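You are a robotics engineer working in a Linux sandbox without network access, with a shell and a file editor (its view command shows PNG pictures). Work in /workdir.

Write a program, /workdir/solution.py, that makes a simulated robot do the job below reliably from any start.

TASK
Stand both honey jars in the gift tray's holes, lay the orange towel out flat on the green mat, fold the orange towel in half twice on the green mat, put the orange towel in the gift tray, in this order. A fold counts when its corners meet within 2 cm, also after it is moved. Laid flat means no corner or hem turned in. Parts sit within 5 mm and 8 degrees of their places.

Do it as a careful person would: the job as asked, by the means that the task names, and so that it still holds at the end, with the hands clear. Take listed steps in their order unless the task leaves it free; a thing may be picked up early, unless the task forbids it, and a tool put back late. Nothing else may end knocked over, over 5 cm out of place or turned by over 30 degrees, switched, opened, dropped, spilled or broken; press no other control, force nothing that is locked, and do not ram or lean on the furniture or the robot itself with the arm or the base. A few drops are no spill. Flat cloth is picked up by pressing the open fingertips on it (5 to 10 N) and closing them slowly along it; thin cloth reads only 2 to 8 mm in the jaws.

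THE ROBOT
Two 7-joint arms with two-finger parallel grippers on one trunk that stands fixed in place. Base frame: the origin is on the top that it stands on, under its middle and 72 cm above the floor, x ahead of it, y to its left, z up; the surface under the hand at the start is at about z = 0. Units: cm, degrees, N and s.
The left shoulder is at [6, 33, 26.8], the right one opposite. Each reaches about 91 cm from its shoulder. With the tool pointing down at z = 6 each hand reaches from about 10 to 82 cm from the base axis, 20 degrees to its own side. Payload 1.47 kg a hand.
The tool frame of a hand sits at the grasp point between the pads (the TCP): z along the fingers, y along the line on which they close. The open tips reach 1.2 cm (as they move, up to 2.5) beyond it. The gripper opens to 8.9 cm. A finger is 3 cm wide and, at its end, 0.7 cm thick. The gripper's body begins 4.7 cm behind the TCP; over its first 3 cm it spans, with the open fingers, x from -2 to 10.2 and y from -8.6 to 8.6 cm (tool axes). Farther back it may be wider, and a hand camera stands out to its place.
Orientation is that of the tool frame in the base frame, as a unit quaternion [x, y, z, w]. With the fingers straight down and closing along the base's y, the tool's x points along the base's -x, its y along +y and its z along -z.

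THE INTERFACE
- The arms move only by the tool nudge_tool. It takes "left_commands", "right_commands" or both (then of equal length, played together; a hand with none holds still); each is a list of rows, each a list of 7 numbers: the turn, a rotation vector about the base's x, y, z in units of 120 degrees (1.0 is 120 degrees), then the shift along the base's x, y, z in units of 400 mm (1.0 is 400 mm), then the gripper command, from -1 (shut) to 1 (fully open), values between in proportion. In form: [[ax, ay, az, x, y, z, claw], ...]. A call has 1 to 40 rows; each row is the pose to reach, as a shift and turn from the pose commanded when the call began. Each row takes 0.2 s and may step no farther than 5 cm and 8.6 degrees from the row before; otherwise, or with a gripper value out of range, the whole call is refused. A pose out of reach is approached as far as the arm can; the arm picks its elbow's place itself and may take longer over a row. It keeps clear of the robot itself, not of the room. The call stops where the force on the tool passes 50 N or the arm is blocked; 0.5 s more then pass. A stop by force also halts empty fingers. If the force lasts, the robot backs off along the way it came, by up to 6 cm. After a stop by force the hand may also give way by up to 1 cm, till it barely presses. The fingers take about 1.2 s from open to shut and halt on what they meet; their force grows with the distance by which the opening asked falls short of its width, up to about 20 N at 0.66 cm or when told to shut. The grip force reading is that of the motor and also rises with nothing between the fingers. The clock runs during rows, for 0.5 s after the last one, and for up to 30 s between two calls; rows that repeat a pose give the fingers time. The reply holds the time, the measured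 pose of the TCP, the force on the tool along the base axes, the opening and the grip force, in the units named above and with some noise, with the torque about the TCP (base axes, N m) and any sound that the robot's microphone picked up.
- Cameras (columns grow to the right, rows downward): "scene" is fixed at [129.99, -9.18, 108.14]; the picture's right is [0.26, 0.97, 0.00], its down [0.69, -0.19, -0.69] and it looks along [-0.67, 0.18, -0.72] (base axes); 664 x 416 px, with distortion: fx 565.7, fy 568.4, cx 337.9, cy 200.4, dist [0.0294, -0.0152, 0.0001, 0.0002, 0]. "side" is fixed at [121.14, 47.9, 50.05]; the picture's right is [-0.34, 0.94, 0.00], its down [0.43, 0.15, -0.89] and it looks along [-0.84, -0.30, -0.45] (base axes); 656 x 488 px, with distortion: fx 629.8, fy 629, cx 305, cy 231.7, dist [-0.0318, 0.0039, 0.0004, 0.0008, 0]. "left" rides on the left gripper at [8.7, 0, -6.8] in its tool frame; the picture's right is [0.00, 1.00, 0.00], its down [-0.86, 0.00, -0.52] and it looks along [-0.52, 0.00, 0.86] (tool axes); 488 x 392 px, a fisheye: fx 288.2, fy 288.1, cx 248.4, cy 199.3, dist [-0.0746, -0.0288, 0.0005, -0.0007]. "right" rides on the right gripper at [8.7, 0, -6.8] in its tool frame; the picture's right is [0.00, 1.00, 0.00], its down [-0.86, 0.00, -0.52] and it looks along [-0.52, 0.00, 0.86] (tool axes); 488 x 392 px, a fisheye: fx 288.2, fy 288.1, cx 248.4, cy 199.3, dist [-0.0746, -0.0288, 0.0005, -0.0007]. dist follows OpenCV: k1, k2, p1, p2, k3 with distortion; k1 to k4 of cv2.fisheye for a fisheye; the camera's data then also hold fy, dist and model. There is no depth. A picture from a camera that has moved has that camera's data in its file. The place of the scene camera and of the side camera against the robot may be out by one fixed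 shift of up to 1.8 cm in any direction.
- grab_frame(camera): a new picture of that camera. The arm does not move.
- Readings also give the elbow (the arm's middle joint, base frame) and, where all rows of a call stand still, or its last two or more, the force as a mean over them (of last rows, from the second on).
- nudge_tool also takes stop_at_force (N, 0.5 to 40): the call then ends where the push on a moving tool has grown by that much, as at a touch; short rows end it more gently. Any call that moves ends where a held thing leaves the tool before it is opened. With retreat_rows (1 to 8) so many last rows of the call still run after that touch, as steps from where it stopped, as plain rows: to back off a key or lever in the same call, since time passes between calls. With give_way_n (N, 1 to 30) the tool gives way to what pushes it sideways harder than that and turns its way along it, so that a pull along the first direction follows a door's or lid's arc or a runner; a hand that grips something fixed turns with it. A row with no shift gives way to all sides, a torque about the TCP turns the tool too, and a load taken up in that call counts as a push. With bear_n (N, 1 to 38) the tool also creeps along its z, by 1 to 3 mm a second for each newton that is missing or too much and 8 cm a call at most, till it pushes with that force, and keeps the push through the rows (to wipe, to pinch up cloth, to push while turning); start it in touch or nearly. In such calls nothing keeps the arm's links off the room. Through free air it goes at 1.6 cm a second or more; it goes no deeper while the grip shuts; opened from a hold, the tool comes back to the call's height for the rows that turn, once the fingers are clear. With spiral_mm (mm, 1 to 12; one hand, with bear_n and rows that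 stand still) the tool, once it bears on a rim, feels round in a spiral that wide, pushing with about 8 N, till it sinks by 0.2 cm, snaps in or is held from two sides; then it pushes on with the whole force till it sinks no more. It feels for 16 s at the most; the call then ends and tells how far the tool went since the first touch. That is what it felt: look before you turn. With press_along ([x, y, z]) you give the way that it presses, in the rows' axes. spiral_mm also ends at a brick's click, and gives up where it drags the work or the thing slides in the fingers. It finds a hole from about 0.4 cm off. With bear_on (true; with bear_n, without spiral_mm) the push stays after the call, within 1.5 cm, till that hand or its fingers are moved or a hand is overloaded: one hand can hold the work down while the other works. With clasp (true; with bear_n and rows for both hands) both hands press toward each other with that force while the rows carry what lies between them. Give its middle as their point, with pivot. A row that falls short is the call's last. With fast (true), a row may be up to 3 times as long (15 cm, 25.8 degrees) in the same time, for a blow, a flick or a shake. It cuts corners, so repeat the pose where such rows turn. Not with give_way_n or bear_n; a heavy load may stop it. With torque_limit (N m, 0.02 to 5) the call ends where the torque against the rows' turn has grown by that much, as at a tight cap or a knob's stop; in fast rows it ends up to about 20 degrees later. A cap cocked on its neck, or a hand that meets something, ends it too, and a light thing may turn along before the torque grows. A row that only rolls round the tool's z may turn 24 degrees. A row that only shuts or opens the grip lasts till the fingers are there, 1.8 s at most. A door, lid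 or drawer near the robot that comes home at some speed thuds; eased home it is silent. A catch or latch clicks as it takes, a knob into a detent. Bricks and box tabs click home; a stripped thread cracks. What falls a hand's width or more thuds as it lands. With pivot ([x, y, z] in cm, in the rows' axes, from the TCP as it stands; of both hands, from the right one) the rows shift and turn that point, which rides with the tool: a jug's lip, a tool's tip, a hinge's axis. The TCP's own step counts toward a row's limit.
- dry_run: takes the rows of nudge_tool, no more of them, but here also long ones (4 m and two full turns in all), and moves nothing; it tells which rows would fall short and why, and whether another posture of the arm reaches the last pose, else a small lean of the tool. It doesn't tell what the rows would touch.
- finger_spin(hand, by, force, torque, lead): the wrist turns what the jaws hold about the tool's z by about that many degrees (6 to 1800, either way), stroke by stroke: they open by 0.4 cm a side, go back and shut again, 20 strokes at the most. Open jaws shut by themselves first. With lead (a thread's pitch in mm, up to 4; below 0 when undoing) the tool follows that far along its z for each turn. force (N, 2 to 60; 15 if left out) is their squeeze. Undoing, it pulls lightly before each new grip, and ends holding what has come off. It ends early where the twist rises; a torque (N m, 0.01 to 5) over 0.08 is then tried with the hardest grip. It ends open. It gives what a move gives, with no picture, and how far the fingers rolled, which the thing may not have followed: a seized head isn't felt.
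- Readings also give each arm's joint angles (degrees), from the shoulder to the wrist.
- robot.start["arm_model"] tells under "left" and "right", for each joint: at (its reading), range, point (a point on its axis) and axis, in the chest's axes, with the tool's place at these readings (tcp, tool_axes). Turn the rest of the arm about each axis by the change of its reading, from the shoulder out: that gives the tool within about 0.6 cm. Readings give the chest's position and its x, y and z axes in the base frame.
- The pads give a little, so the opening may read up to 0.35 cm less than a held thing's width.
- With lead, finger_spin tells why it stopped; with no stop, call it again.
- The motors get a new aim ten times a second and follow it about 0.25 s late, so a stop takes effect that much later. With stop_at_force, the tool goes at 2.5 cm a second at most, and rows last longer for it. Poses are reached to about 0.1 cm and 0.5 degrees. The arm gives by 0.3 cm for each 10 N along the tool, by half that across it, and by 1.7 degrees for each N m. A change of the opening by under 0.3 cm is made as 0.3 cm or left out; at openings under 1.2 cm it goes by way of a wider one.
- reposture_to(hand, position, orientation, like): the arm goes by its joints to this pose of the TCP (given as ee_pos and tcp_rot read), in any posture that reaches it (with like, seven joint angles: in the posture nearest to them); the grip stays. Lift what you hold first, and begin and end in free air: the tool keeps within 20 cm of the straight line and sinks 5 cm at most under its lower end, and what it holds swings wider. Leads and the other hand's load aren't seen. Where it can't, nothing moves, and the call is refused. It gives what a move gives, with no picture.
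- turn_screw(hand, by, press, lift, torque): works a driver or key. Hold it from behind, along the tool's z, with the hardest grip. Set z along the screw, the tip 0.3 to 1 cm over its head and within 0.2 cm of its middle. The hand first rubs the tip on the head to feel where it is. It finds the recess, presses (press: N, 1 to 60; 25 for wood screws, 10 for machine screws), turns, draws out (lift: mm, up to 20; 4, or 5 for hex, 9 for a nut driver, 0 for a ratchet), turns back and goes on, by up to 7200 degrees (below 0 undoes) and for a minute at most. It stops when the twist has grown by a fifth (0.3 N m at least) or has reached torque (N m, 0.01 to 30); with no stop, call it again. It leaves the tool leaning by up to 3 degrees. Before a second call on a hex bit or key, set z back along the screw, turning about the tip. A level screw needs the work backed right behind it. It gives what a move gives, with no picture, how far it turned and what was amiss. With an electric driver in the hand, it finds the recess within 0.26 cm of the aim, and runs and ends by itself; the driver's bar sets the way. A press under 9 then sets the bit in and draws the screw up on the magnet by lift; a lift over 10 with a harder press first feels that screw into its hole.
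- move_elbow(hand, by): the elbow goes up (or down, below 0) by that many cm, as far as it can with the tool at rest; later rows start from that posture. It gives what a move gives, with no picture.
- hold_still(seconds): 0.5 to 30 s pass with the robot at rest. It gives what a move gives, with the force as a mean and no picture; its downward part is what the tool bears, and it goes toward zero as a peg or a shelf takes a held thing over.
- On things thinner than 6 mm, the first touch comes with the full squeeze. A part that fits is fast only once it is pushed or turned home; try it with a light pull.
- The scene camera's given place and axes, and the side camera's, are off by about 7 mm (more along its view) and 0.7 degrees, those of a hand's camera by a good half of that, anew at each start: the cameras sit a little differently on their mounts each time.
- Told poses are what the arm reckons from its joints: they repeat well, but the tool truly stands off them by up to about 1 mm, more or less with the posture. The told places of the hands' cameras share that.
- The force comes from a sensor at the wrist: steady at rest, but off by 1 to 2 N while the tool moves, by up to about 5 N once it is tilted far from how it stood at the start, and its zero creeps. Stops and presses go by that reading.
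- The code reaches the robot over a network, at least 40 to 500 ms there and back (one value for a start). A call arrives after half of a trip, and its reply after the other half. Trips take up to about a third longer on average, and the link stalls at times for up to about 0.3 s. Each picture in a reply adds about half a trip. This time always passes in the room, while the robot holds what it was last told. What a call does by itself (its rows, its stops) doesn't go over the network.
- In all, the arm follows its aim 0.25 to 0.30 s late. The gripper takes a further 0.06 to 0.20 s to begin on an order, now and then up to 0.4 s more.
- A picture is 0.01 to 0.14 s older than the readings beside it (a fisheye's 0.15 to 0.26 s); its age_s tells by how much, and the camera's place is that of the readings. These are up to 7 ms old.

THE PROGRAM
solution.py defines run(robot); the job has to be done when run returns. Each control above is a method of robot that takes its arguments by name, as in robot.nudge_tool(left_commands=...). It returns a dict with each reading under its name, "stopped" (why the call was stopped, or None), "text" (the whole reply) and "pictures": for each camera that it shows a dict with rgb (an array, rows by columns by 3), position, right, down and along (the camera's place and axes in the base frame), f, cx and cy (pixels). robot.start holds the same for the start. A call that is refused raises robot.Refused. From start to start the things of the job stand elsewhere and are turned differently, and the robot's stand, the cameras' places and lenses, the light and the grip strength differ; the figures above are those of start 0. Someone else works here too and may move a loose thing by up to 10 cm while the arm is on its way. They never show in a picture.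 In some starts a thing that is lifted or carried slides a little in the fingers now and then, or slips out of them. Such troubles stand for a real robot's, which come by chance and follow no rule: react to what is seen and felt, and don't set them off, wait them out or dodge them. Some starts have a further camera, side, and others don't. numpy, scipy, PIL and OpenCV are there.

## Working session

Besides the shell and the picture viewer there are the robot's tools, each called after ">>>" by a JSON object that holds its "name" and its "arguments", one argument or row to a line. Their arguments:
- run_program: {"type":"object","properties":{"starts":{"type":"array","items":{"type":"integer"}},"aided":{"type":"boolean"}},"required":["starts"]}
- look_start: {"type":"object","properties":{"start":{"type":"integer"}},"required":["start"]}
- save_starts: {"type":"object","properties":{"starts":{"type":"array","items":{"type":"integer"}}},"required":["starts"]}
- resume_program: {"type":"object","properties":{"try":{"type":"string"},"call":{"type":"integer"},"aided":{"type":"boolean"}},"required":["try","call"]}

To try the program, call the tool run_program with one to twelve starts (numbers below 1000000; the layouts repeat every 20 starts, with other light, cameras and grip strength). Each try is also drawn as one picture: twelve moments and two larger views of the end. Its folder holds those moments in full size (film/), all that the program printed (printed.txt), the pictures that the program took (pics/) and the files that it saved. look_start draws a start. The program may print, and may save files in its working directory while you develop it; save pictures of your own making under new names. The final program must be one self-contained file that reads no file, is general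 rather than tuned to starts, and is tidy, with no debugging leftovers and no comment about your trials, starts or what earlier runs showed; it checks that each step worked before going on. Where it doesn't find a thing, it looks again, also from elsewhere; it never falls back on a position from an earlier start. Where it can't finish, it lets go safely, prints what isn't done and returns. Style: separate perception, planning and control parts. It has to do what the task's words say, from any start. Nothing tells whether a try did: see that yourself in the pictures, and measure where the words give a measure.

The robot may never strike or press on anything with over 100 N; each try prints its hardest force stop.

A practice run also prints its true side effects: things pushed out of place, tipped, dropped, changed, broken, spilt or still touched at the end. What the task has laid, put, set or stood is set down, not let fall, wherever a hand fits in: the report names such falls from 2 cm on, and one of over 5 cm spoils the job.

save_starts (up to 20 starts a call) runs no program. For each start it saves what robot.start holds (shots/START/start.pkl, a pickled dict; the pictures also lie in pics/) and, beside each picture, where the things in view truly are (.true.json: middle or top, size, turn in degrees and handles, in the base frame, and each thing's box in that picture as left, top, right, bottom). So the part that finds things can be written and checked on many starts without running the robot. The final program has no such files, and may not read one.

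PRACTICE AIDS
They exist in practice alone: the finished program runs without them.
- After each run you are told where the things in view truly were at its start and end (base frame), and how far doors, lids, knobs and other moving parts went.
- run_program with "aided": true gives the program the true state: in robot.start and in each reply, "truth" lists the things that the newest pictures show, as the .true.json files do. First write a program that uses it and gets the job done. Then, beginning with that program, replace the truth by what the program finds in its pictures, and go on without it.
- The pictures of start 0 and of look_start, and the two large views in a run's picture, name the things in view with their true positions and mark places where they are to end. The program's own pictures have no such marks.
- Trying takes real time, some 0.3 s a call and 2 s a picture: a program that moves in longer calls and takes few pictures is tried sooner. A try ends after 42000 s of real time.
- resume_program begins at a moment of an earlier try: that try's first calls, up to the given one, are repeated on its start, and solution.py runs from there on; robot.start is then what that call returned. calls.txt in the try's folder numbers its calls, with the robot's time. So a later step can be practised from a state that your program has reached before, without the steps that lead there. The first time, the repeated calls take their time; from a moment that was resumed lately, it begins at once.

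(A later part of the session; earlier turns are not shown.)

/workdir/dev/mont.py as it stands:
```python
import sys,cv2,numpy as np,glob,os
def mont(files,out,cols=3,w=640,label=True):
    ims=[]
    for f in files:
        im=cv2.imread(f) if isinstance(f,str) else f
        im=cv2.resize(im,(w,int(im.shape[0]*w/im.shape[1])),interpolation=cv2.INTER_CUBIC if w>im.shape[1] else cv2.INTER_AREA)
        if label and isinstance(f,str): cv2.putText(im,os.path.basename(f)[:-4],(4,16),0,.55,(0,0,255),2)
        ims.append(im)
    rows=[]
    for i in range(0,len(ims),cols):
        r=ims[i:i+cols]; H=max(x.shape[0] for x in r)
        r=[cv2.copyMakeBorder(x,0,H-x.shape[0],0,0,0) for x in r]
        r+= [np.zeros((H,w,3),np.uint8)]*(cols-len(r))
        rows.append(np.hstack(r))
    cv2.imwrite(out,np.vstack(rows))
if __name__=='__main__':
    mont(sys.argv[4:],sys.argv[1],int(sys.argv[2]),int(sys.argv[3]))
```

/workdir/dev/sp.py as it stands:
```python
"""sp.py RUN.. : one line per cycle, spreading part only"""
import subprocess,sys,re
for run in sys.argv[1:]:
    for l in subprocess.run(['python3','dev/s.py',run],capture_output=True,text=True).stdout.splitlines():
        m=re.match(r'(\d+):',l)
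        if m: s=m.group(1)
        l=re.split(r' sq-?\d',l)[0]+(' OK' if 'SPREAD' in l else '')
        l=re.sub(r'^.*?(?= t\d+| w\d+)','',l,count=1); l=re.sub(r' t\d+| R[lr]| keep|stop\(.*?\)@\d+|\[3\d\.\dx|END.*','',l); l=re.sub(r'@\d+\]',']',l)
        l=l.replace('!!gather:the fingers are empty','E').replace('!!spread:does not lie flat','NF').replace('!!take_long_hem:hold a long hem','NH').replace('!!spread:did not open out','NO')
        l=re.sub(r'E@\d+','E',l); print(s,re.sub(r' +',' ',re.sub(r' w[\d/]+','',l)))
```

```bash
cd /workdir; cat dev/trace.py; cat dev/x4.py; python3 dev/sp.py 141
```

```text
# ---- development tracing
import functools, os, time, traceback
LOG=open('log.txt','w'); DEPTH=[0]; CUR={}
np.set_printoptions(precision=1,suppress=True,linewidth=250)
def log(*a): print('%6.1f'%CUR['A'].readings['time'],' '*DEPTH[0],*a,file=LOG,flush=True)
def things():
    T=CUR['A'].readings.get('truth') or []
    return T['things'] if isinstance(T,dict) else T
def tw():
    t=[t for t in things() if 'towel' in t['name']]
    return t[0] if t else None
def tws():
    t=tw()
    if not t: return ''
    c=np.array(t['own_corners']); d=lambda i,j:round(float(np.linalg.norm(c[i]-c[j])),1)
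    return 'C%s o%.2f top%.1f d%s'.replace('d%s','d%s m'+str(t['centre'][:2]).replace(' ',''))%(str(c.tolist()).replace(' ',''),t['lies_open'],t['top_z'],str([d(0,1),d(1,2),d(2,3),d(3,0),d(0,2),d(1,3)]).replace(' ',''))
def hs():
    L=CUR['A'].readings
    return ' '.join('%s%s w%.2f'%(h[0],str(np.round(L[h+'_ee_pos'],1).tolist()).replace(' ',''),L[h+'_grip_width']) for h in HANDS)
def fmt(r):
    if isinstance(r,Rectangle): return 'R(%s %.1f %s %.1f)'%(r.middle,r.turn,r.size,r.skew)
    if isinstance(r,(float,np.floating)): return '%.2f'%r
    if isinstance(r,(tuple,list)): return ' '.join(fmt(x) for x in r)
    if isinstance(r,np.ndarray): return str(r)
    return '' if r is None or not isinstance(r,(str,int,bool,np.bool_)) else str(r)
def trace(cls,name,state=True):
    f=getattr(cls,name)
    @functools.wraps(f)
    def g(*a,**k):
        DEPTH[0]+=1
        try: r=f(*a,**k)
        except Setback as e:
            DEPTH[0]-=1
            if not getattr(e,'told',0): log('!!',name,str(e)[:200],hs(),tws()); e.told=1
            raise
        DEPTH[0]-=1
        log(name,fmt(r),*((hs(),tws()) if state else ()))
        return r
    setattr(cls,name,g)
_init=Arms.__init__
def init(s,robot): CUR['A']=s; CUR['n']=0; _init(s,robot)
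Arms.__init__=init
_follow=Arms.follow
def follow(s,ways,*a,**k):
    r=_follow(s,ways,*a,**k)
    if r and 'stop_at_force' not in k: log('   stop:',r[:110],hs(),'goal',*[w[-1] for w in ways.values()],*[np.round(s.readings[h+'_joint angles']).astype(int) for h in ways])
    return r
Arms.follow=follow
for n in ('gather','stretch','let_go','stroke','take_jar','seat_jar'): trace(Hands,n)
for n in ('rectangle','flaw','sides','shortfall'): trace(Silhouette,n,False)
trace(Silhouette,'tip')
for n in ('survey','locate_tray','locate_heap','loose_jars','fill_hole','move_jar','take_long_hem','trail','stroke_out','smooth_middle','right_jar'): trace(Job,n,False)
for n in ('spread','lift_middle','fold','pack','take_spine','fold_twice','press_out','unbend_corners','lay_corner_down','square_up','keep_towel_in','free_hands'): trace(Job,n)
import json
DATA=open('data.jsonl','w')
def rec(tag,**k):
    t=tw(); A=CUR['A']
    d=dict(tag=tag,t=A.readings['time'],cycle=CUR.get('cycle'),C=t and t['own_corners'],open=t and t['lies_open'],top=t and t['top_z'],
           tips={h:np.round(A.tips(h),2).tolist() for h in HANDS},w={h:A.width(h) for h in HANDS},**k)
    print(json.dumps(d,default=lambda o:[*np.round(o.middle,2),round(o.turn,2),*np.round(o.size,2),round(o.skew,2)] if isinstance(o,Rectangle) else np.round(o,3).tolist()),file=DATA,flush=True)
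def after(cls,name,fn):
    f=getattr(cls,name)
    def g(*a,**k):
        r=f(*a,**k); fn(r,*a,**k); return r
    setattr(cls,name,g)
after(Hands,'gather',lambda r,*a,**k: rec('gather'))
after(Hands,'carry',lambda r,*a,**k: rec('carry'))
after(Silhouette,'rectangle',lambda r,s,size: rec('rect',R=r,flaw=Silhouette.flaw.__wrapped__(s,r),size=size,miss=[s.missing(c) for c in r.corners()],pic=CUR.get('pic')))
for n in ('spread','fold','pack'): after(Job,n,lambda r,*a,n=n,**k: rec(n,R=r))
_sb=stripe_bearing
def stripe_bearing(*a): r=_sb(*a); log('stripes','%.0f'%r); return r
after(Job,'survey',lambda r,J: log('brink',J.brink-J.mat.middle[0]))
def jars(): return [t for t in things() if 'jar' in t['name']]
S=int(os.getcwd().split('start')[-1]) if 'start' in os.getcwd() else 0
after(Silhouette,'sides',lambda r,s,sheet,end: rec('sides',sides=r,R=sheet,end=end,pic=CUR.get('pic')))
after(Job,'lift_middle',lambda r,*a: rec('lift',ok=bool(r)))
import pickle
KEEP='/workdir/keep/'+os.path.basename(os.getcwd())
_jinit=Job.__init__
def jinit(s,r): CUR['J']=s; os.makedirs(KEEP,exist_ok=True); _jinit(s,r)
Job.__init__=jinit
def keep(r,H,hand):
    J=CUR.get('J')
    if not J or J.mat is None: return
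    CUR['pic']=n='%s/%06.1f'%(KEEP,H.readings['time']); cv2.imwrite(n+'.jpg',r['rgb'][:,:,::-1],[1,97,cv2.IMWRITE_JPEG_SAMPLING_FACTOR,cv2.IMWRITE_JPEG_SAMPLING_FACTOR_444])
    pickle.dump(dict(cam={k:v for k,v in r.items() if k!='rgb'},hand=hand,mounts=J.mounts,mat=vars(J.mat),tray=J.tray and vars(J.tray),brink=J.brink,aim=H.aim,call=CUR['n'],truth=things()),open(n+'.pkl','wb'))
after(Hands,'snapshot',keep)
after(Arms,'call',lambda *a,**k: CUR.update(n=CUR['n']+1))
_run=run
def run(robot):
    try: _run(robot)
    except Exception: traceback.print_exc(file=LOG); LOG.flush(); raise
    log('END',hs(),tws(),'cpu',round(time.process_time()))

_rep=Arms.reposture
def rep(s,h,g): log('reposture',h,np.round(s.readings[h+'_joint angles']).astype(int)); _rep(s,h,g)
Arms.reposture=rep
_fj=fit_jar
def fit_jar(v,*a):
    r=_fj(v,*a)
    if len(v)>1: log('lying',fmt(r),[(t['centre'],t['tilt']) for t in jars() if np.linalg.norm(a[0]-t['centre'][:2])<12])
    return r

_ch=corner_height
def corner_height(*a): r=_ch(*a); log('height','%.2f'%r,tws()); return r
_ub=unbending
def unbending(*a): log('unbending',a[2],*a[3:]); return _ub(*a)
LIMIT=1300
_recover=Job.recover
def recover(s,**k):
    if s.hands.readings['time']>LIMIT: raise Setback('dev limit')
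    CUR['cycle']=CUR.get('cycle',0)+1; _recover(s,**k); log('note |')
Job.recover=recover
203  tr S47 S40 42.6 f0.6 o0.90] 43.1 f0.6 o0.99] iron iron 43.2 f0.4 o1.00] 43.6 f0.3 o1.00] OK
204  tr !!take_long_hem:thing left the tool@161 
204  tr S47 S37 42.6 f0.9 o0.87] 43.2 f1.0 o1.00] iron 43.3 f0.5 o1.00] 43.5 f0.3 o1.00] OK
204  tr tr S47 S38 43.2 f0.5 o0.86] 43.4 f0.8 o0.99] iron 43.4 f0.5 o0.98] OK
204  tr S40 E E S34 39.4 f2.0 o0.63] 42.6 f0.6 o0.97] iron 43.1 f0.7 o0.97] 43.2 f0.5 o0.98] OK
206  tr S45 S29 NH@287 
206  S47 E E S37 42.8 f1.3 o0.90] 43.1 f1.4 o0.98] iron iron iron 43.4 f1.5 o0.98] iron 43.3 f1.5 o0.98] iron 43.4 f1.5 o0.98] NF@589 
206  S38 tr !!stretch:the fingers are empty@769 
206  tr S39 tr S47 S36 35.1 f2.0 o0.65] NO@1031 
206  tr tr S38 tr S44 S34 [19.4x30.4 f1.8 o0.48] NO@1338 
208  tr S47 S40 42.6 f0.6 o0.90] 43.1 f0.6 o0.98] iron 43.2 f0.6 o0.99] 43.4 f0.4 o1.00] OK
208  S47 S36 [23.6x40.8 f1.5 o0.71] 42.9 f0.7 o0.98] iron 43.4 f0.6 o0.98] OK
210  tr S47 S37 42.7 f1.4 o0.89] 43.3 f1.9 o0.98] iron iron iron 43.4 f1.0 o0.98] unb 43.5 f0.9 o0.99] unb 43.5 f1.0 o1.00] NF@453 
210  S47 S40 43.1 f1.0 o0.85] 43.3 f1.1 o0.99] iron iron 43.4 f0.4 o0.99] 43.4 f0.3 o0.99] OK
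210  tr tr tr S47 S38 42.9 f0.8 o0.85] 43.1 f0.8 o0.98] iron iron 43.5 f0.3 o0.99] 43.4 f0.3 o0.98] OK
212  tr S47 S37 42.6 f1.4 o0.86] 43.2 f0.8 o0.99] iron iron 43.4 f0.4 o0.99] 43.6 f0.4 o0.99] OK
212  tr tr tr tr !!take_long_hem:not get opposite corners@779 
212  S46 S35 42.0 f1.3 o0.74] [28.8x43.0 f1.0 o0.89] iron [28.7x43.1 f0.7 o0.89] NF@926 
212  S47 S40 43.0 f0.9 o0.85] 43.4 f0.9 o0.99] iron iron iron 43.6 f0.4 o1.00] 43.6 f0.4 o0.99] OK
215  tr E !!take_long_hem:the fingers are empty@241 
215  E S47 S36 42.7 f2.3 o0.88] 43.1 f1.1 o0.99] iron 43.3 f0.9 o1.00] unb 43.3 f0.9 o1.00] unb 43.3 f0.9 o1.00] NF@467 
215  S47 S39 43.1 f0.6 o0.87] 43.1 f0.8 o0.98] iron iron iron 43.4 f0.3 o0.99] 43.5 f0.3 o0.99] OK
218  tr S47 S40 42.6 f1.7 o0.81] 43.3 f0.7 o0.98] iron iron 43.1 f0.7 o0.98] 43.6 f0.5 o1.00] OK
227  tr S44 S35 43.0 f1.1 o0.79] 42.8 f1.0 o0.97] iron iron 42.7 f1.0 o0.97] 43.1 f0.6 o0.99] 43.4 f0.5 o0.99] OK
227  tr tr S47 S38 [22.9x43.0 f2.6 o0.88] 43.2 f2.7 o0.97] NF@1068 
227  S42 S38 [14.9x43.0 f7.4 o0.47] [20.9x36.9 f10.4 o0.49] NF@1247 
227  tr S42 S38 43.0 f1.1 o0.63] 43.1 f1.3 o0.78] iron iron 18.4 f9.9 o0.62] NF@1533 
229  tr S39 tr S39 S36 [23.5x40.0 f2.7 o0.63] 39.9 f2.1 o0.90] NF@369 
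229  S45 S35 [21.6x42.3 f1.3 o0.89] 43.1 f1.1 o0.98] iron 43.2 f0.6 o0.98] 43.2 f0.6 o0.97] OK
236  E E E 
236  S45 S42 NH@383 
236  tr tr S47 S37 [22.6x43.0 f1.6 o0.89] 43.3 f4.6 o0.95] NF@622 
236  S46 S36 [22.5x43.0 f0.3 o0.86] 43.2 f0.8 o0.98] iron 43.2 f0.8 o0.99] OK
237  tr S45 S35 43.0 f0.3 o0.65] 36.5 f2.5 o0.82] NF@349 
237  tr S45 !!take_long_hem:the fingers are empty@545 
237  tr S41 !!take_long_hem:the fingers are empty@676 
237  tr S42 E S34 [21.2x43.0 f1.2 o0.80] 43.1 f1.3 o0.97] iron iron 43.1 f1.3 o0.98] unb 43.3 f1.3 o0.99] unb 43.4 f1.3 o0.99] NF@985 
237  S47 S39 43.0 f0.6 o0.83] 42.9 f2.6 o0.96] iron 43.0 f2.4 o0.97] NF@1193 
237  S47 S35 [21.8x43.0 f1.3 o0.84] 43.3 f1.2 o0.97] iron iron 43.2 f1.2 o0.98] unb 43.5 f1.3 o0.99] unb 43.4 f1.3 o0.99] NF@1477 
```

```bash
cd /workdir && cat dev/lib.py; cat dev/pv.py; cat dev/ed.py; ls runs/141_start227; ls keep/141_start227 | grep jpg | tr '\n' ' '; tail -70 runs/141_start227/log.txt | cut -c1-220
```

```text
import glob,json,sys,os,time
for f in ('a_head','b_perception','c_planning','d_control'):
    if os.path.exists(f'/workdir/src/{f}.py'): exec(open(f'/workdir/src/{f}.py').read())
sys.path.insert(0,'/workdir/dev')
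from mont import mont
def load(path):
    d=json.load(open(path[:-4]+'.json')); d['rgb']=cv2.imread(path)[:,:,::-1].copy(); return d
def truth(s):
    T=[]
    for f in glob.glob(f'/workdir/shots/{s%20}/pics/*.true.json'): T+=json.load(open(f))['things']
    g=lambda n,k:[np.array(x) for x in {tuple(t[k][:2]) for t in T if n in t['name'] and k in t}]
    return dict(mat=g('mat','top')[0],jars=g('jar','centre'),tray=g('tray','centre')[0],heap=g('towel','centre')[0])
def show(plan): 
    im=np.uint8(np.clip(plan.rgb,0,255))[:,:,::-1].copy(); im[~plan.seen]//=3; return im
def px(plan,xy): return tuple(np.round((np.array(xy)-plan.first)/plan.cell).astype(int).tolist())
np.set_printoptions(precision=2,suppress=True,linewidth=200)

import pickle
def kept(n):
    n=n[:-4] if n[-4:] in('.jpg','.pkl') else n
    d=pickle.load(open(n+'.pkl','rb')); d['cam']['rgb']=cv2.imread(n+'.jpg')[:,:,::-1].copy()
    d['view']=View(d['cam'],d['mounts'][d['hand']]); d['mat']=Rectangle(**d['mat']); d['tray']=d['tray'] and Rectangle(**d['tray'])
    d['C']=next((np.array(t['own_corners']) for t in d['truth'] if 'towel' in t['name']),None); return d
def kept_at(run,s,t): return kept(max(f for f in glob.glob(f'/workdir/keep/{run}_start{s}/*.jpg') if float(os.path.basename(f)[:-4])<=t+1.))
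def ray(v,p):
    d=(np.array(p,float)-v.centre)/v.focus; off=np.linalg.norm(d); A=np.linspace(0,1.2,240); return unit(np.r_[d/off*np.tan(np.interp(off,v.bend(A),A)),1.]@v.axes)
def tri(*vp):
    M=[np.eye(3)-np.outer(ray(v,p),ray(v,p)) for v,p in vp]; x=np.linalg.solve(sum(M),sum(m@v.origin for m,(v,p) in zip(M,vp))); return x,np.linalg.norm(M[0]@(x-vp[0][0].origin))
"""pv.py RUN cols w reach start:time[:x:y | :corner] ... : plan views (x right, y down) of the picture taken last before that time; reach 0 = raw"""
exec(open('/workdir/dev/lib.py').read())
ims=[]; reach=float(sys.argv[4])
for a in sys.argv[5:]:
    s,t,*xy=a.split(':'); run=sys.argv[1]
    if '_' in s: run,s=s.split('_')
    d=kept_at(run,s,float(t)); v=d['view']; C=d['C']
    if reach:
        c=np.array(xy,float) if len(xy)==2 else C[int(xy[0]),:2] if xy else v.origin[:2]
        p=Plan(v,c,reach,.3,reach/200); im=show(p)
        for i,q in enumerate([] if C is None else C): cv2.circle(im,px(p,q[:2]),3,(255,0,0),-1)
    else: im=v.picture['rgb'][:,:,::-1].copy()
    cv2.putText(im,f'{s}:{t}',(4,20),0,.7,(0,0,255),2); ims.append(im)
mont(ims,'/workdir/dev/m.png',int(sys.argv[2]),int(sys.argv[3]))
def sub(path,old,new,cnt=1):
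    s=open(path).read(); assert s.count(old)>=1,(path,old[:60]); open(path,'w').write(s.replace(old,new,cnt))
def cut(path,a,b,new):
    s=open(path).read(); i=s.index(a); j=s.index(b,i) if b else len(s); open(path,'w').write(s[:i]+new+s[j:])
A,B,C,D,E='src/a_head.py','src/b_perception.py','src/c_planning.py','src/d_control.py','src/e_job.py'
calls.txt
data.jsonl
film
film.png
log.txt
pics
printed.txt
solution.py
0045.4.jpg 0052.3.jpg 0058.5.jpg 0063.4.jpg 0086.7.jpg 0091.9.jpg 0097.1.jpg 0101.9.jpg 0121.1.jpg 0124.9.jpg 0129.9.jpg 0135.1.jpg 0150.8.jpg 0157.0.jpg 0161.1.jpg 0166.2.jpg 0175.6.jpg 0180.7.jpg 0185.9.jpg 0195.9.jpg 0222.1.jpg 0227.2.jpg 0263.7.jpg 0294.7.jpg 0298.0.jpg 0332.2.jpg 0340.3.jpg 0382.4.jpg 0417.0.jpg 0468.7.jpg 0487.4.jpg 0506.1.jpg 0563.9.jpg 0588.7.jpg 0615.1.jpg 0628.8.jpg 0647.4.jpg 0667.5.jpg 0692.3.jpg 0705.6.jpg 0724.4.jpg 0742.9.jpg 0765.6.jpg 0787.7.jpg 0792.9.jpg 0829.2.jpg 0849.8.jpg 0884.1.jpg 0904.9.jpg 0938.0.jpg 0941.3.jpg 0980.5.jpg 0988.4.jpg 1035.4.jpg 1068.7.jpg 1082.8.jpg 1088.2.jpg 1120.5.jpg 1123.6.jpg 1162.5.jpg 1170.4.jpg 1214.4.jpg 1247.8.jpg 1263.2.jpg 1268.4.jpg 1300.8.jpg 1321.0.jpg 1356.0.jpg 1359.3.jpg 1398.2.jpg 1406.1.jpg 1453.0.jpg 1487.6.jpg 1533.1.jpg 1020.0   take_long_hem 38.34
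1031.7   let_go  l[47.5,22.2,9.3] w4.00 r[47.4,-16.2,3.3] w0.29 C[[22.0,-18.9,2.5],[47.3,-17.0,0.2],[45.2,20.9,-5.6],[25.2,19.6,0.1]] o0.88 top2.5 d[25.5,38.4,20.8,38.7,46.8,42.8] m[35.4,1.0]
1035.4   rectangle R([31.3  1.1] -2.0 [22.9 43. ] 2.0)
1048.2   let_go  l[29.6,18.2,2.6] w0.00 r[47.4,-16.2,9.3] w3.96 C[[22.0,-18.9,2.5],[45.1,-18.9,-3.3],[45.3,21.1,-5.6],[25.2,19.6,0.1]] o0.82 top2.5 d[23.8,40.1,20.9,38.7,47.0,43.5] m[35.1,1.0]
1063.6   stroke  l[22.9,31.9,8.8] w0.00 r[13.3,1.6,8.7] w0.00 C[[11.9,-4.3,2.5],[40.4,-9.0,0.7],[44.2,33.1,0.1],[18.5,32.9,0.1]] o0.97 top2.5 d[28.9,42.3,25.7,37.9,49.5,47.3] m[27.0,13.9]
1068.7   rectangle R([27.1 14.1] -6.7 [31.4 43.2] 2.0)
1068.7   flaw 2.67
1068.7  !! spread the towel does not lie flat l[19.8,14.5,37.4] w8.84 r[31.0,-51.1,27.9] w8.88 C[[11.9,-4.3,2.5],[40.4,-9.0,0.7],[44.2,33.1,0.1],[18.5,32.9,0.1]] o0.97 top2.5 d[28.9,42.3,25.7,37.9,49.5,47.3] m[27.0,13.9]
1072.5   let_go  l[19.9,14.5,43.5] w5.95 r[31.1,-51.1,34.1] w6.01 C[[11.9,-4.3,2.5],[40.4,-9.0,0.7],[44.2,33.1,0.1],[18.5,32.9,0.1]] o0.97 top2.5 d[28.9,42.3,25.7,37.9,49.5,47.3] m[27.0,13.9]
1076.4   reposture left [ 25 -51 -43 136 -32  86  -3]
1078.2  keep_towel_in  l[31.0,51.2,28.0] w8.84 r[31.0,-51.2,28.0] w8.88 C[[11.9,-4.3,2.5],[40.4,-9.0,0.7],[44.2,33.1,0.1],[18.5,32.9,0.1]] o0.97 top2.5 d[28.9,42.3,25.7,37.9,49.5,47.3] m[27.0,13.9]
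1078.2  note |
1082.8    locate_heap [25.   0.4]
1088.2    tip [40.6 -8.9] [-0.6  0.8] l[25.1,0.4,27.4] w8.84 r[31.0,-51.2,28.0] w8.88 C[[11.9,-4.3,2.5],[40.4,-9.0,0.7],[44.2,33.1,0.1],[18.5,32.9,0.1]] o0.97 top2.5 d[28.9,42.3,25.7,37.9,49.5,47.3] m[27.0,13.9]
1106.5    gather  l[39.0,-7.1,4.2] w0.23 r[31.0,-51.2,28.0] w8.88 C[[13.0,-5.8,2.5],[39.3,-7.7,1.2],[44.7,31.9,0.1],[18.7,31.7,0.1]] o0.96 top2.8 d[26.4,40.0,26.0,38.0,49.3,44.5] m[28.0,12.4]
1120.5    tip [33.7 13.6] [0.1 1. ] l[25.9,37.0,29.0] w0.23 r[24.0,8.0,27.4] w8.88 C[[17.9,34.1,2.2],[25.6,36.2,26.0],[25.4,24.1,0.3],[32.3,17.0,1.4]] o0.27 top27.5 d[25.1,28.4,10.0,22.4,12.6,31.9] m[29.0,31.0]
1123.6    tip [33.9 13.6] [0. 1.] l[25.9,37.0,29.0] w0.23 r[24.1,8.0,27.4] w8.88 C[[17.9,34.1,2.2],[25.6,36.2,26.0],[25.4,24.1,0.3],[32.3,17.0,1.4]] o0.27 top27.5 d[25.1,28.4,10.0,22.4,12.6,31.9] m[29.0,31.0]
1144.8    gather  l[25.9,37.0,29.0] w0.23 r[33.9,16.1,4.3] w0.40 C[[19.7,34.2,1.6],[25.6,36.2,26.0],[24.6,22.1,0.3],[31.5,15.7,4.3]] o0.25 top27.5 d[25.2,29.3,10.2,22.1,13.1,30.4] m[29.0,29.9]
1154.6    stretch 41.83 l[40.9,28.6,32.4] w0.23 r[41.0,-13.5,32.5] w0.40 C[[40.0,17.0,7.0],[40.6,27.8,29.6],[36.7,-7.3,22.7],[38.1,-13.4,32.1]] o0.27 top32.9 d[25.1,36.0,11.3,39.5,29.1,41.4] m[39.8,5.7]
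1162.5    stripes 67
1167.6    let_go  l[21.6,28.2,9.6] w3.96 r[20.9,-13.4,3.4] w0.40 C[[32.3,17.0,2.0],[21.1,26.0,1.0],[12.7,-8.4,0.1],[18.2,-13.8,3.1]] o0.38 top3.6 d[14.4,35.4,8.3,33.9,32.1,40.0] m[20.8,5.1]
1170.4    tip [32.2 17.5] [-0.9 -0.4] l[27.1,15.4,27.4] w8.88 r[20.9,-13.4,3.4] w0.40 C[[32.3,17.0,2.0],[21.1,26.0,1.0],[12.7,-8.4,0.1],[18.2,-13.8,3.1]] o0.38 top3.6 d[14.4,35.4,8.3,33.9,32.1,40.0] m[20.8,5.1]
1189.2    gather  l[30.1,16.6,4.5] w0.16 r[20.9,-13.4,3.3] w0.40 C[[31.3,16.8,1.7],[21.8,25.6,1.0],[12.7,-8.4,0.1],[18.2,-13.8,3.0]] o0.37 top3.5 d[13.0,35.2,8.2,33.3,31.4,39.6] m[21.1,5.1]
1199.2    stretch 38.02 l[30.0,33.6,36.5] w0.16 r[30.0,-4.6,36.6] w0.40 C[[28.9,34.5,32.9],[31.1,22.6,11.5],[25.1,-1.7,28.2],[27.2,-4.4,36.1]] o0.21 top36.8 d[24.6,30.1,8.6,39.1,36.7,36.7] m[27.6,12.6]
1199.2   take_long_hem 38.02
1210.7   let_go  l[47.5,22.1,9.3] w3.96 r[47.4,-16.0,3.3] w0.40 C[[45.7,21.8,-3.9],[26.2,11.5,0.1],[37.8,-12.8,0.1],[44.7,-16.6,3.0]] o0.47 top4.1 d[22.4,26.9,8.4,39.0,35.7,33.8] m[41.1,0.6]
1214.4   rectangle R([31.8 -3.8] 23.2 [14.9 43. ] -21.6)
1226.9   let_go  l[33.6,14.0,2.6] w0.00 r[47.5,-16.1,9.4] w4.00 C[[45.7,21.8,-3.9],[26.2,11.5,0.1],[38.9,-13.3,0.2],[46.3,-14.7,1.5]] o0.44 top3.5 d[22.4,27.9,7.6,36.9,36.0,33.1] m[40.9,0.9]
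1242.8   stroke  l[23.1,31.4,8.8] w0.00 r[13.8,1.0,8.5] w0.00 C[[39.1,38.6,0.3],[18.7,25.3,0.1],[34.9,2.0,0.1],[42.5,1.5,2.8]] o0.49 top4.0 d[24.4,28.4,8.1,37.3,36.8,33.8] m[34.3,17.7]
1247.8   rectangle R([28.3 18.9] 10.5 [21.  36.9] -10.6)
1247.8   flaw 10.45
1247.8  !! spread the towel does not lie flat l[19.8,14.5,37.4] w8.88 r[31.0,-51.2,28.0] w8.88 C[[39.1,38.6,0.3],[18.7,25.3,0.1],[34.9,2.0,0.1],[42.5,1.5,2.8]] o0.49 top4.0 d[24.4,28.4,8.1,37.3,36.8,33.8] m[34.3,17.7]
1251.6   let_go  l[19.8,14.5,43.4] w6.01 r[31.1,-51.1,34.0] w5.95 C[[39.1,38.6,0.3],[18.7,25.3,0.1],[34.9,2.0,0.1],[42.5,1.5,2.8]] o0.49 top4.0 d[24.4,28.4,8.1,37.3,36.8,33.8] m[34.3,17.7]
1255.5   reposture left [ 10 -42 -34 137 -23  81 -13]
1257.1   reposture right [ 11 -43 -35 138 -24  81 -12]
1258.6  keep_towel_in  l[31.0,51.1,28.0] w8.88 r[31.0,-51.1,28.0] w8.88 C[[39.1,38.6,0.3],[18.7,25.3,0.1],[34.9,2.0,0.1],[42.5,1.5,2.8]] o0.49 top4.0 d[24.4,28.4,8.1,37.3,36.8,33.8] m[34.3,17.7]
1258.6  note |
1263.2    locate_heap [29.8 27. ]
1268.4    tip [42.4  0.7] [-0.5  0.9] l[25.2,26.9,27.4] w8.88 r[31.0,-51.2,28.0] w8.88 C[[39.1,38.6,0.3],[18.7,25.3,0.1],[34.9,2.0,0.1],[42.5,1.5,2.8]] o0.49 top4.0 d[24.4,28.4,8.1,37.3,36.8,33.8] m[34.3,17.7]
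1286.6    gather  l[41.4,2.9,4.4] w0.36 r[31.0,-51.2,28.0] w8.88 C[[39.8,37.2,0.2],[19.1,24.0,0.1],[35.8,0.3,0.6],[42.3,3.3,3.4]] o0.46 top4.5 d[24.6,29.0,7.7,34.1,37.1,31.3] m[35.2,16.2]
1300.8    tip [26.4 23.5] [0.2 1. ] l[25.9,37.0,29.0] w0.36 r[24.0,8.0,27.4] w8.88 C[[26.4,22.7,1.5],[26.2,27.3,0.3],[19.5,38.4,26.0],[26.9,36.9,28.1]] o0.13 top28.8 d[4.8,28.8,7.8,30.2,29.9,29.4] m[27.1,35.4]
1317.2     let_go  l[26.0,-21.0,10.6] w6.01 r[31.0,-51.2,28.0] w8.88 C[[27.9,9.9,0.3],[24.4,12.2,0.1],[20.3,-24.0,0.1],[27.3,-25.9,2.3]] o0.36 top3.9 d[4.2,36.4,7.6,35.9,34.7,38.3] m[26.5,-6.5]
1321.0     tip [24.7 16.6] [ 0.2 -1. ] l[24.0,6.0,27.4] w8.88 r[31.0,-51.1,28.0] w8.88 C[[27.9,9.9,0.3],[24.4,12.2,0.1],[20.3,-24.0,0.1],[27.3,-25.9,2.3]] o0.36 top3.9 d[4.2,36.4,7.6,35.9,34.7,38.3] m[26.5,-6.5]
1342.1     gather  l[25.3,14.0,4.4] w0.33 r[31.0,-51.1,28.0] w8.88 C[[28.1,10.9,0.1],[22.6,13.0,0.1],[19.2,-22.5,0.1],[27.2,-25.6,2.6]] o0.36 top3.3 d[5.9,35.7,8.9,36.6,34.6,39.0] m[26.5,-5.2]
1342.1    trail 
1356.0    tip [21.3  9.8] [-0.2  1. ] l[25.9,37.0,29.0] w0.33 r[24.0,8.0,27.4] w8.88 C[[32.4,32.6,3.7],[23.2,37.4,24.5],[24.0,26.0,0.1],[22.9,14.2,0.1]] o0.24 top27.8 d[23.2,26.9,11.9,21.0,11.3,33.7] m[23.0,29.0]
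1359.3    tip [20.5 10. ] [-0.1  1. ] l[25.9,37.0,29.0] w0.33 r[24.1,8.0,27.4] w8.88 C[[32.4,32.6,3.7],[23.2,37.4,24.5],[24.0,26.0,0.1],[22.9,14.2,0.1]] o0.24 top27.8 d[23.2,26.9,11.9,21.0,11.3,33.7] m[23.0,29.0]
1380.4    gather  l[25.9,37.0,29.0] w0.33 r[20.4,12.4,4.4] w0.29 C[[33.6,32.8,3.9],[23.2,37.4,24.5],[23.9,24.8,0.1],[22.9,14.1,0.1]] o0.23 top27.8 d[23.5,27.5,10.7,21.9,13.1,33.7] m[23.1,27.9]
1390.3    stretch 41.74 l[40.9,28.6,32.5] w0.33 r[40.9,-13.4,32.5] w0.29 C[[46.0,18.7,8.8],[38.4,28.4,27.9],[40.3,-7.8,17.9],[41.5,-14.7,26.0]] o0.26 top32.6 d[22.7,37.6,10.7,37.8,28.6,43.3] m[40.9,6.3]
1398.2    stripes 66
1403.4    let_go  l[21.6,28.2,9.6] w4.00 r[20.9,-13.4,3.2] w0.29 C[[38.0,18.8,1.1],[16.8,27.4,0.1],[23.2,-7.4,0.1],[23.8,-11.6,0.1]] o0.50 top4.5 d[22.9,35.4,4.2,33.6,30.1,39.6] m[21.8,5.6]
1406.1    tip [37.9 19. ] [-0.9 -0.4] l[27.0,15.5,27.4] w8.88 r[20.9,-13.4,3.2] w0.29 C[[38.0,18.8,1.1],[16.8,27.4,0.1],[23.2,-7.4,0.1],[23.8,-11.6,0.1]] o0.50 top4.5 d[22.9,35.4,4.2,33.6,30.1,39.6] m[21.8,5.6]
1427.7    gather  l[35.7,18.0,4.4] w0.20 r[20.9,-13.4,3.2] w0.29 C[[36.8,18.7,1.6],[16.8,27.4,0.1],[23.2,-7.4,0.1],[23.8,-11.6,0.1]] o0.51 top3.9 d[21.9,35.4,4.2,33.0,29.5,39.6] m[22.3,5.7]
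1437.8    stretch 38.31 l[30.0,33.8,36.5] w0.20 r[29.9,-4.7,36.5] w0.29 C[[27.4,33.9,33.2],[29.0,28.3,9.8],[33.5,-8.7,21.7],[31.7,-5.1,29.8]] o0.22 top36.5 d[24.1,39.1,9.0,39.4,44.5,39.0] m[28.1,12.0]
1437.8   take_long_hem 38.31
1449.2   let_go  l[47.4,22.1,9.4] w4.00 r[47.5,-16.2,3.3] w0.29 C[[44.7,21.8,-6.0],[21.6,15.8,1.2],[41.5,-17.1,0.1],[50.0,-17.4,-3.2]] o0.64 top3.6 d[24.9,38.5,9.1,39.7,39.5,43.9] m[39.3,-0.4]
1453.0   rectangle R([41.3 -0.8] 12.1 [31.5 43. ] 4.5)
1465.9   let_go  l[30.7,14.2,2.5] w0.00 r[47.4,-16.2,9.3] w3.96 C[[46.2,22.9,-5.6],[21.6,15.7,1.2],[41.3,-17.2,0.1],[43.8,-17.2,-11.1]] o0.57 top3.6 d[26.5,38.4,11.5,40.5,40.8,41.6] m[39.0,-0.2]
1482.8   stroke  l[23.3,30.9,8.8] w0.00 r[14.4,0.5,8.5] w0.00 C[[40.9,41.9,0.5],[14.0,29.2,1.1],[34.8,-7.1,0.1],[44.4,7.9,-13.8]] o0.78 top1.8 d[29.8,41.8,22.6,37.1,49.4,40.0] m[35.6,18.3]
1487.6   rectangle R([37.  18.5] 28.2 [31.5 43.1] 3.2)
1487.6   flaw 1.26
1507.5    stroke  l[44.8,33.4,2.6] w0.00 r[61.6,5.6,7.2] w0.00 C[[40.9,41.9,0.5],[14.0,29.2,1.1],[34.8,-7.1,0.1],[44.4,7.9,-13.8]] o0.79 top1.8 d[29.8,41.8,22.6,37.1,49.4,40.0] m[35.6,18.3]
1509.1   stroke_out 
1525.2    stroke  l[37.6,45.0,8.6] w0.00 r[54.7,17.2,-1.0] w0.00 C[[37.6,46.4,0.8],[15.3,27.2,1.2],[45.8,1.9,-3.9],[44.1,25.8,-19.7]] o0.62 top3.4 d[29.4,40.0,28.7,29.8,45.5,35.6] m[37.7,26.0]
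1527.0   stroke_out 
1533.1   rectangle R([33.3 23.3] -36.3 [34.7 18.4] -2.9)
1533.1   flaw 9.85
1533.1  !! spread the towel does not lie flat l[30.1,18.5,37.4] w8.88 r[31.0,-51.1,28.0] w8.88 C[[37.6,46.4,0.8],[15.3,27.2,1.2],[45.8,1.9,-3.9],[44.0,25.8,-19.7]] o0.62 top3.4 d[29.4,40.0,28.7,29.8,45.5,35.5] m[37.7,26.
1539.1  free_hands  l[30.9,51.2,28.0] w8.88 r[31.0,-51.1,28.0] w8.88 C[[37.6,46.4,0.8],[15.3,27.2,1.2],[45.8,1.9,-3.9],[44.0,25.8,-19.7]] o0.62 top3.4 d[29.4,40.0,28.7,29.8,45.5,35.5] m[37.7,26.0]
1539.1  END l[30.9,51.2,28.0] w8.88 r[31.0,-51.1,28.0] w8.88 C[[37.6,46.4,0.8],[15.3,27.2,1.2],[45.8,1.9,-3.9],[44.0,25.8,-19.7]] o0.62 top3.4 d[29.4,40.0,28.7,29.8,45.5,35.5] m[37.7,26.0] cpu 17
```

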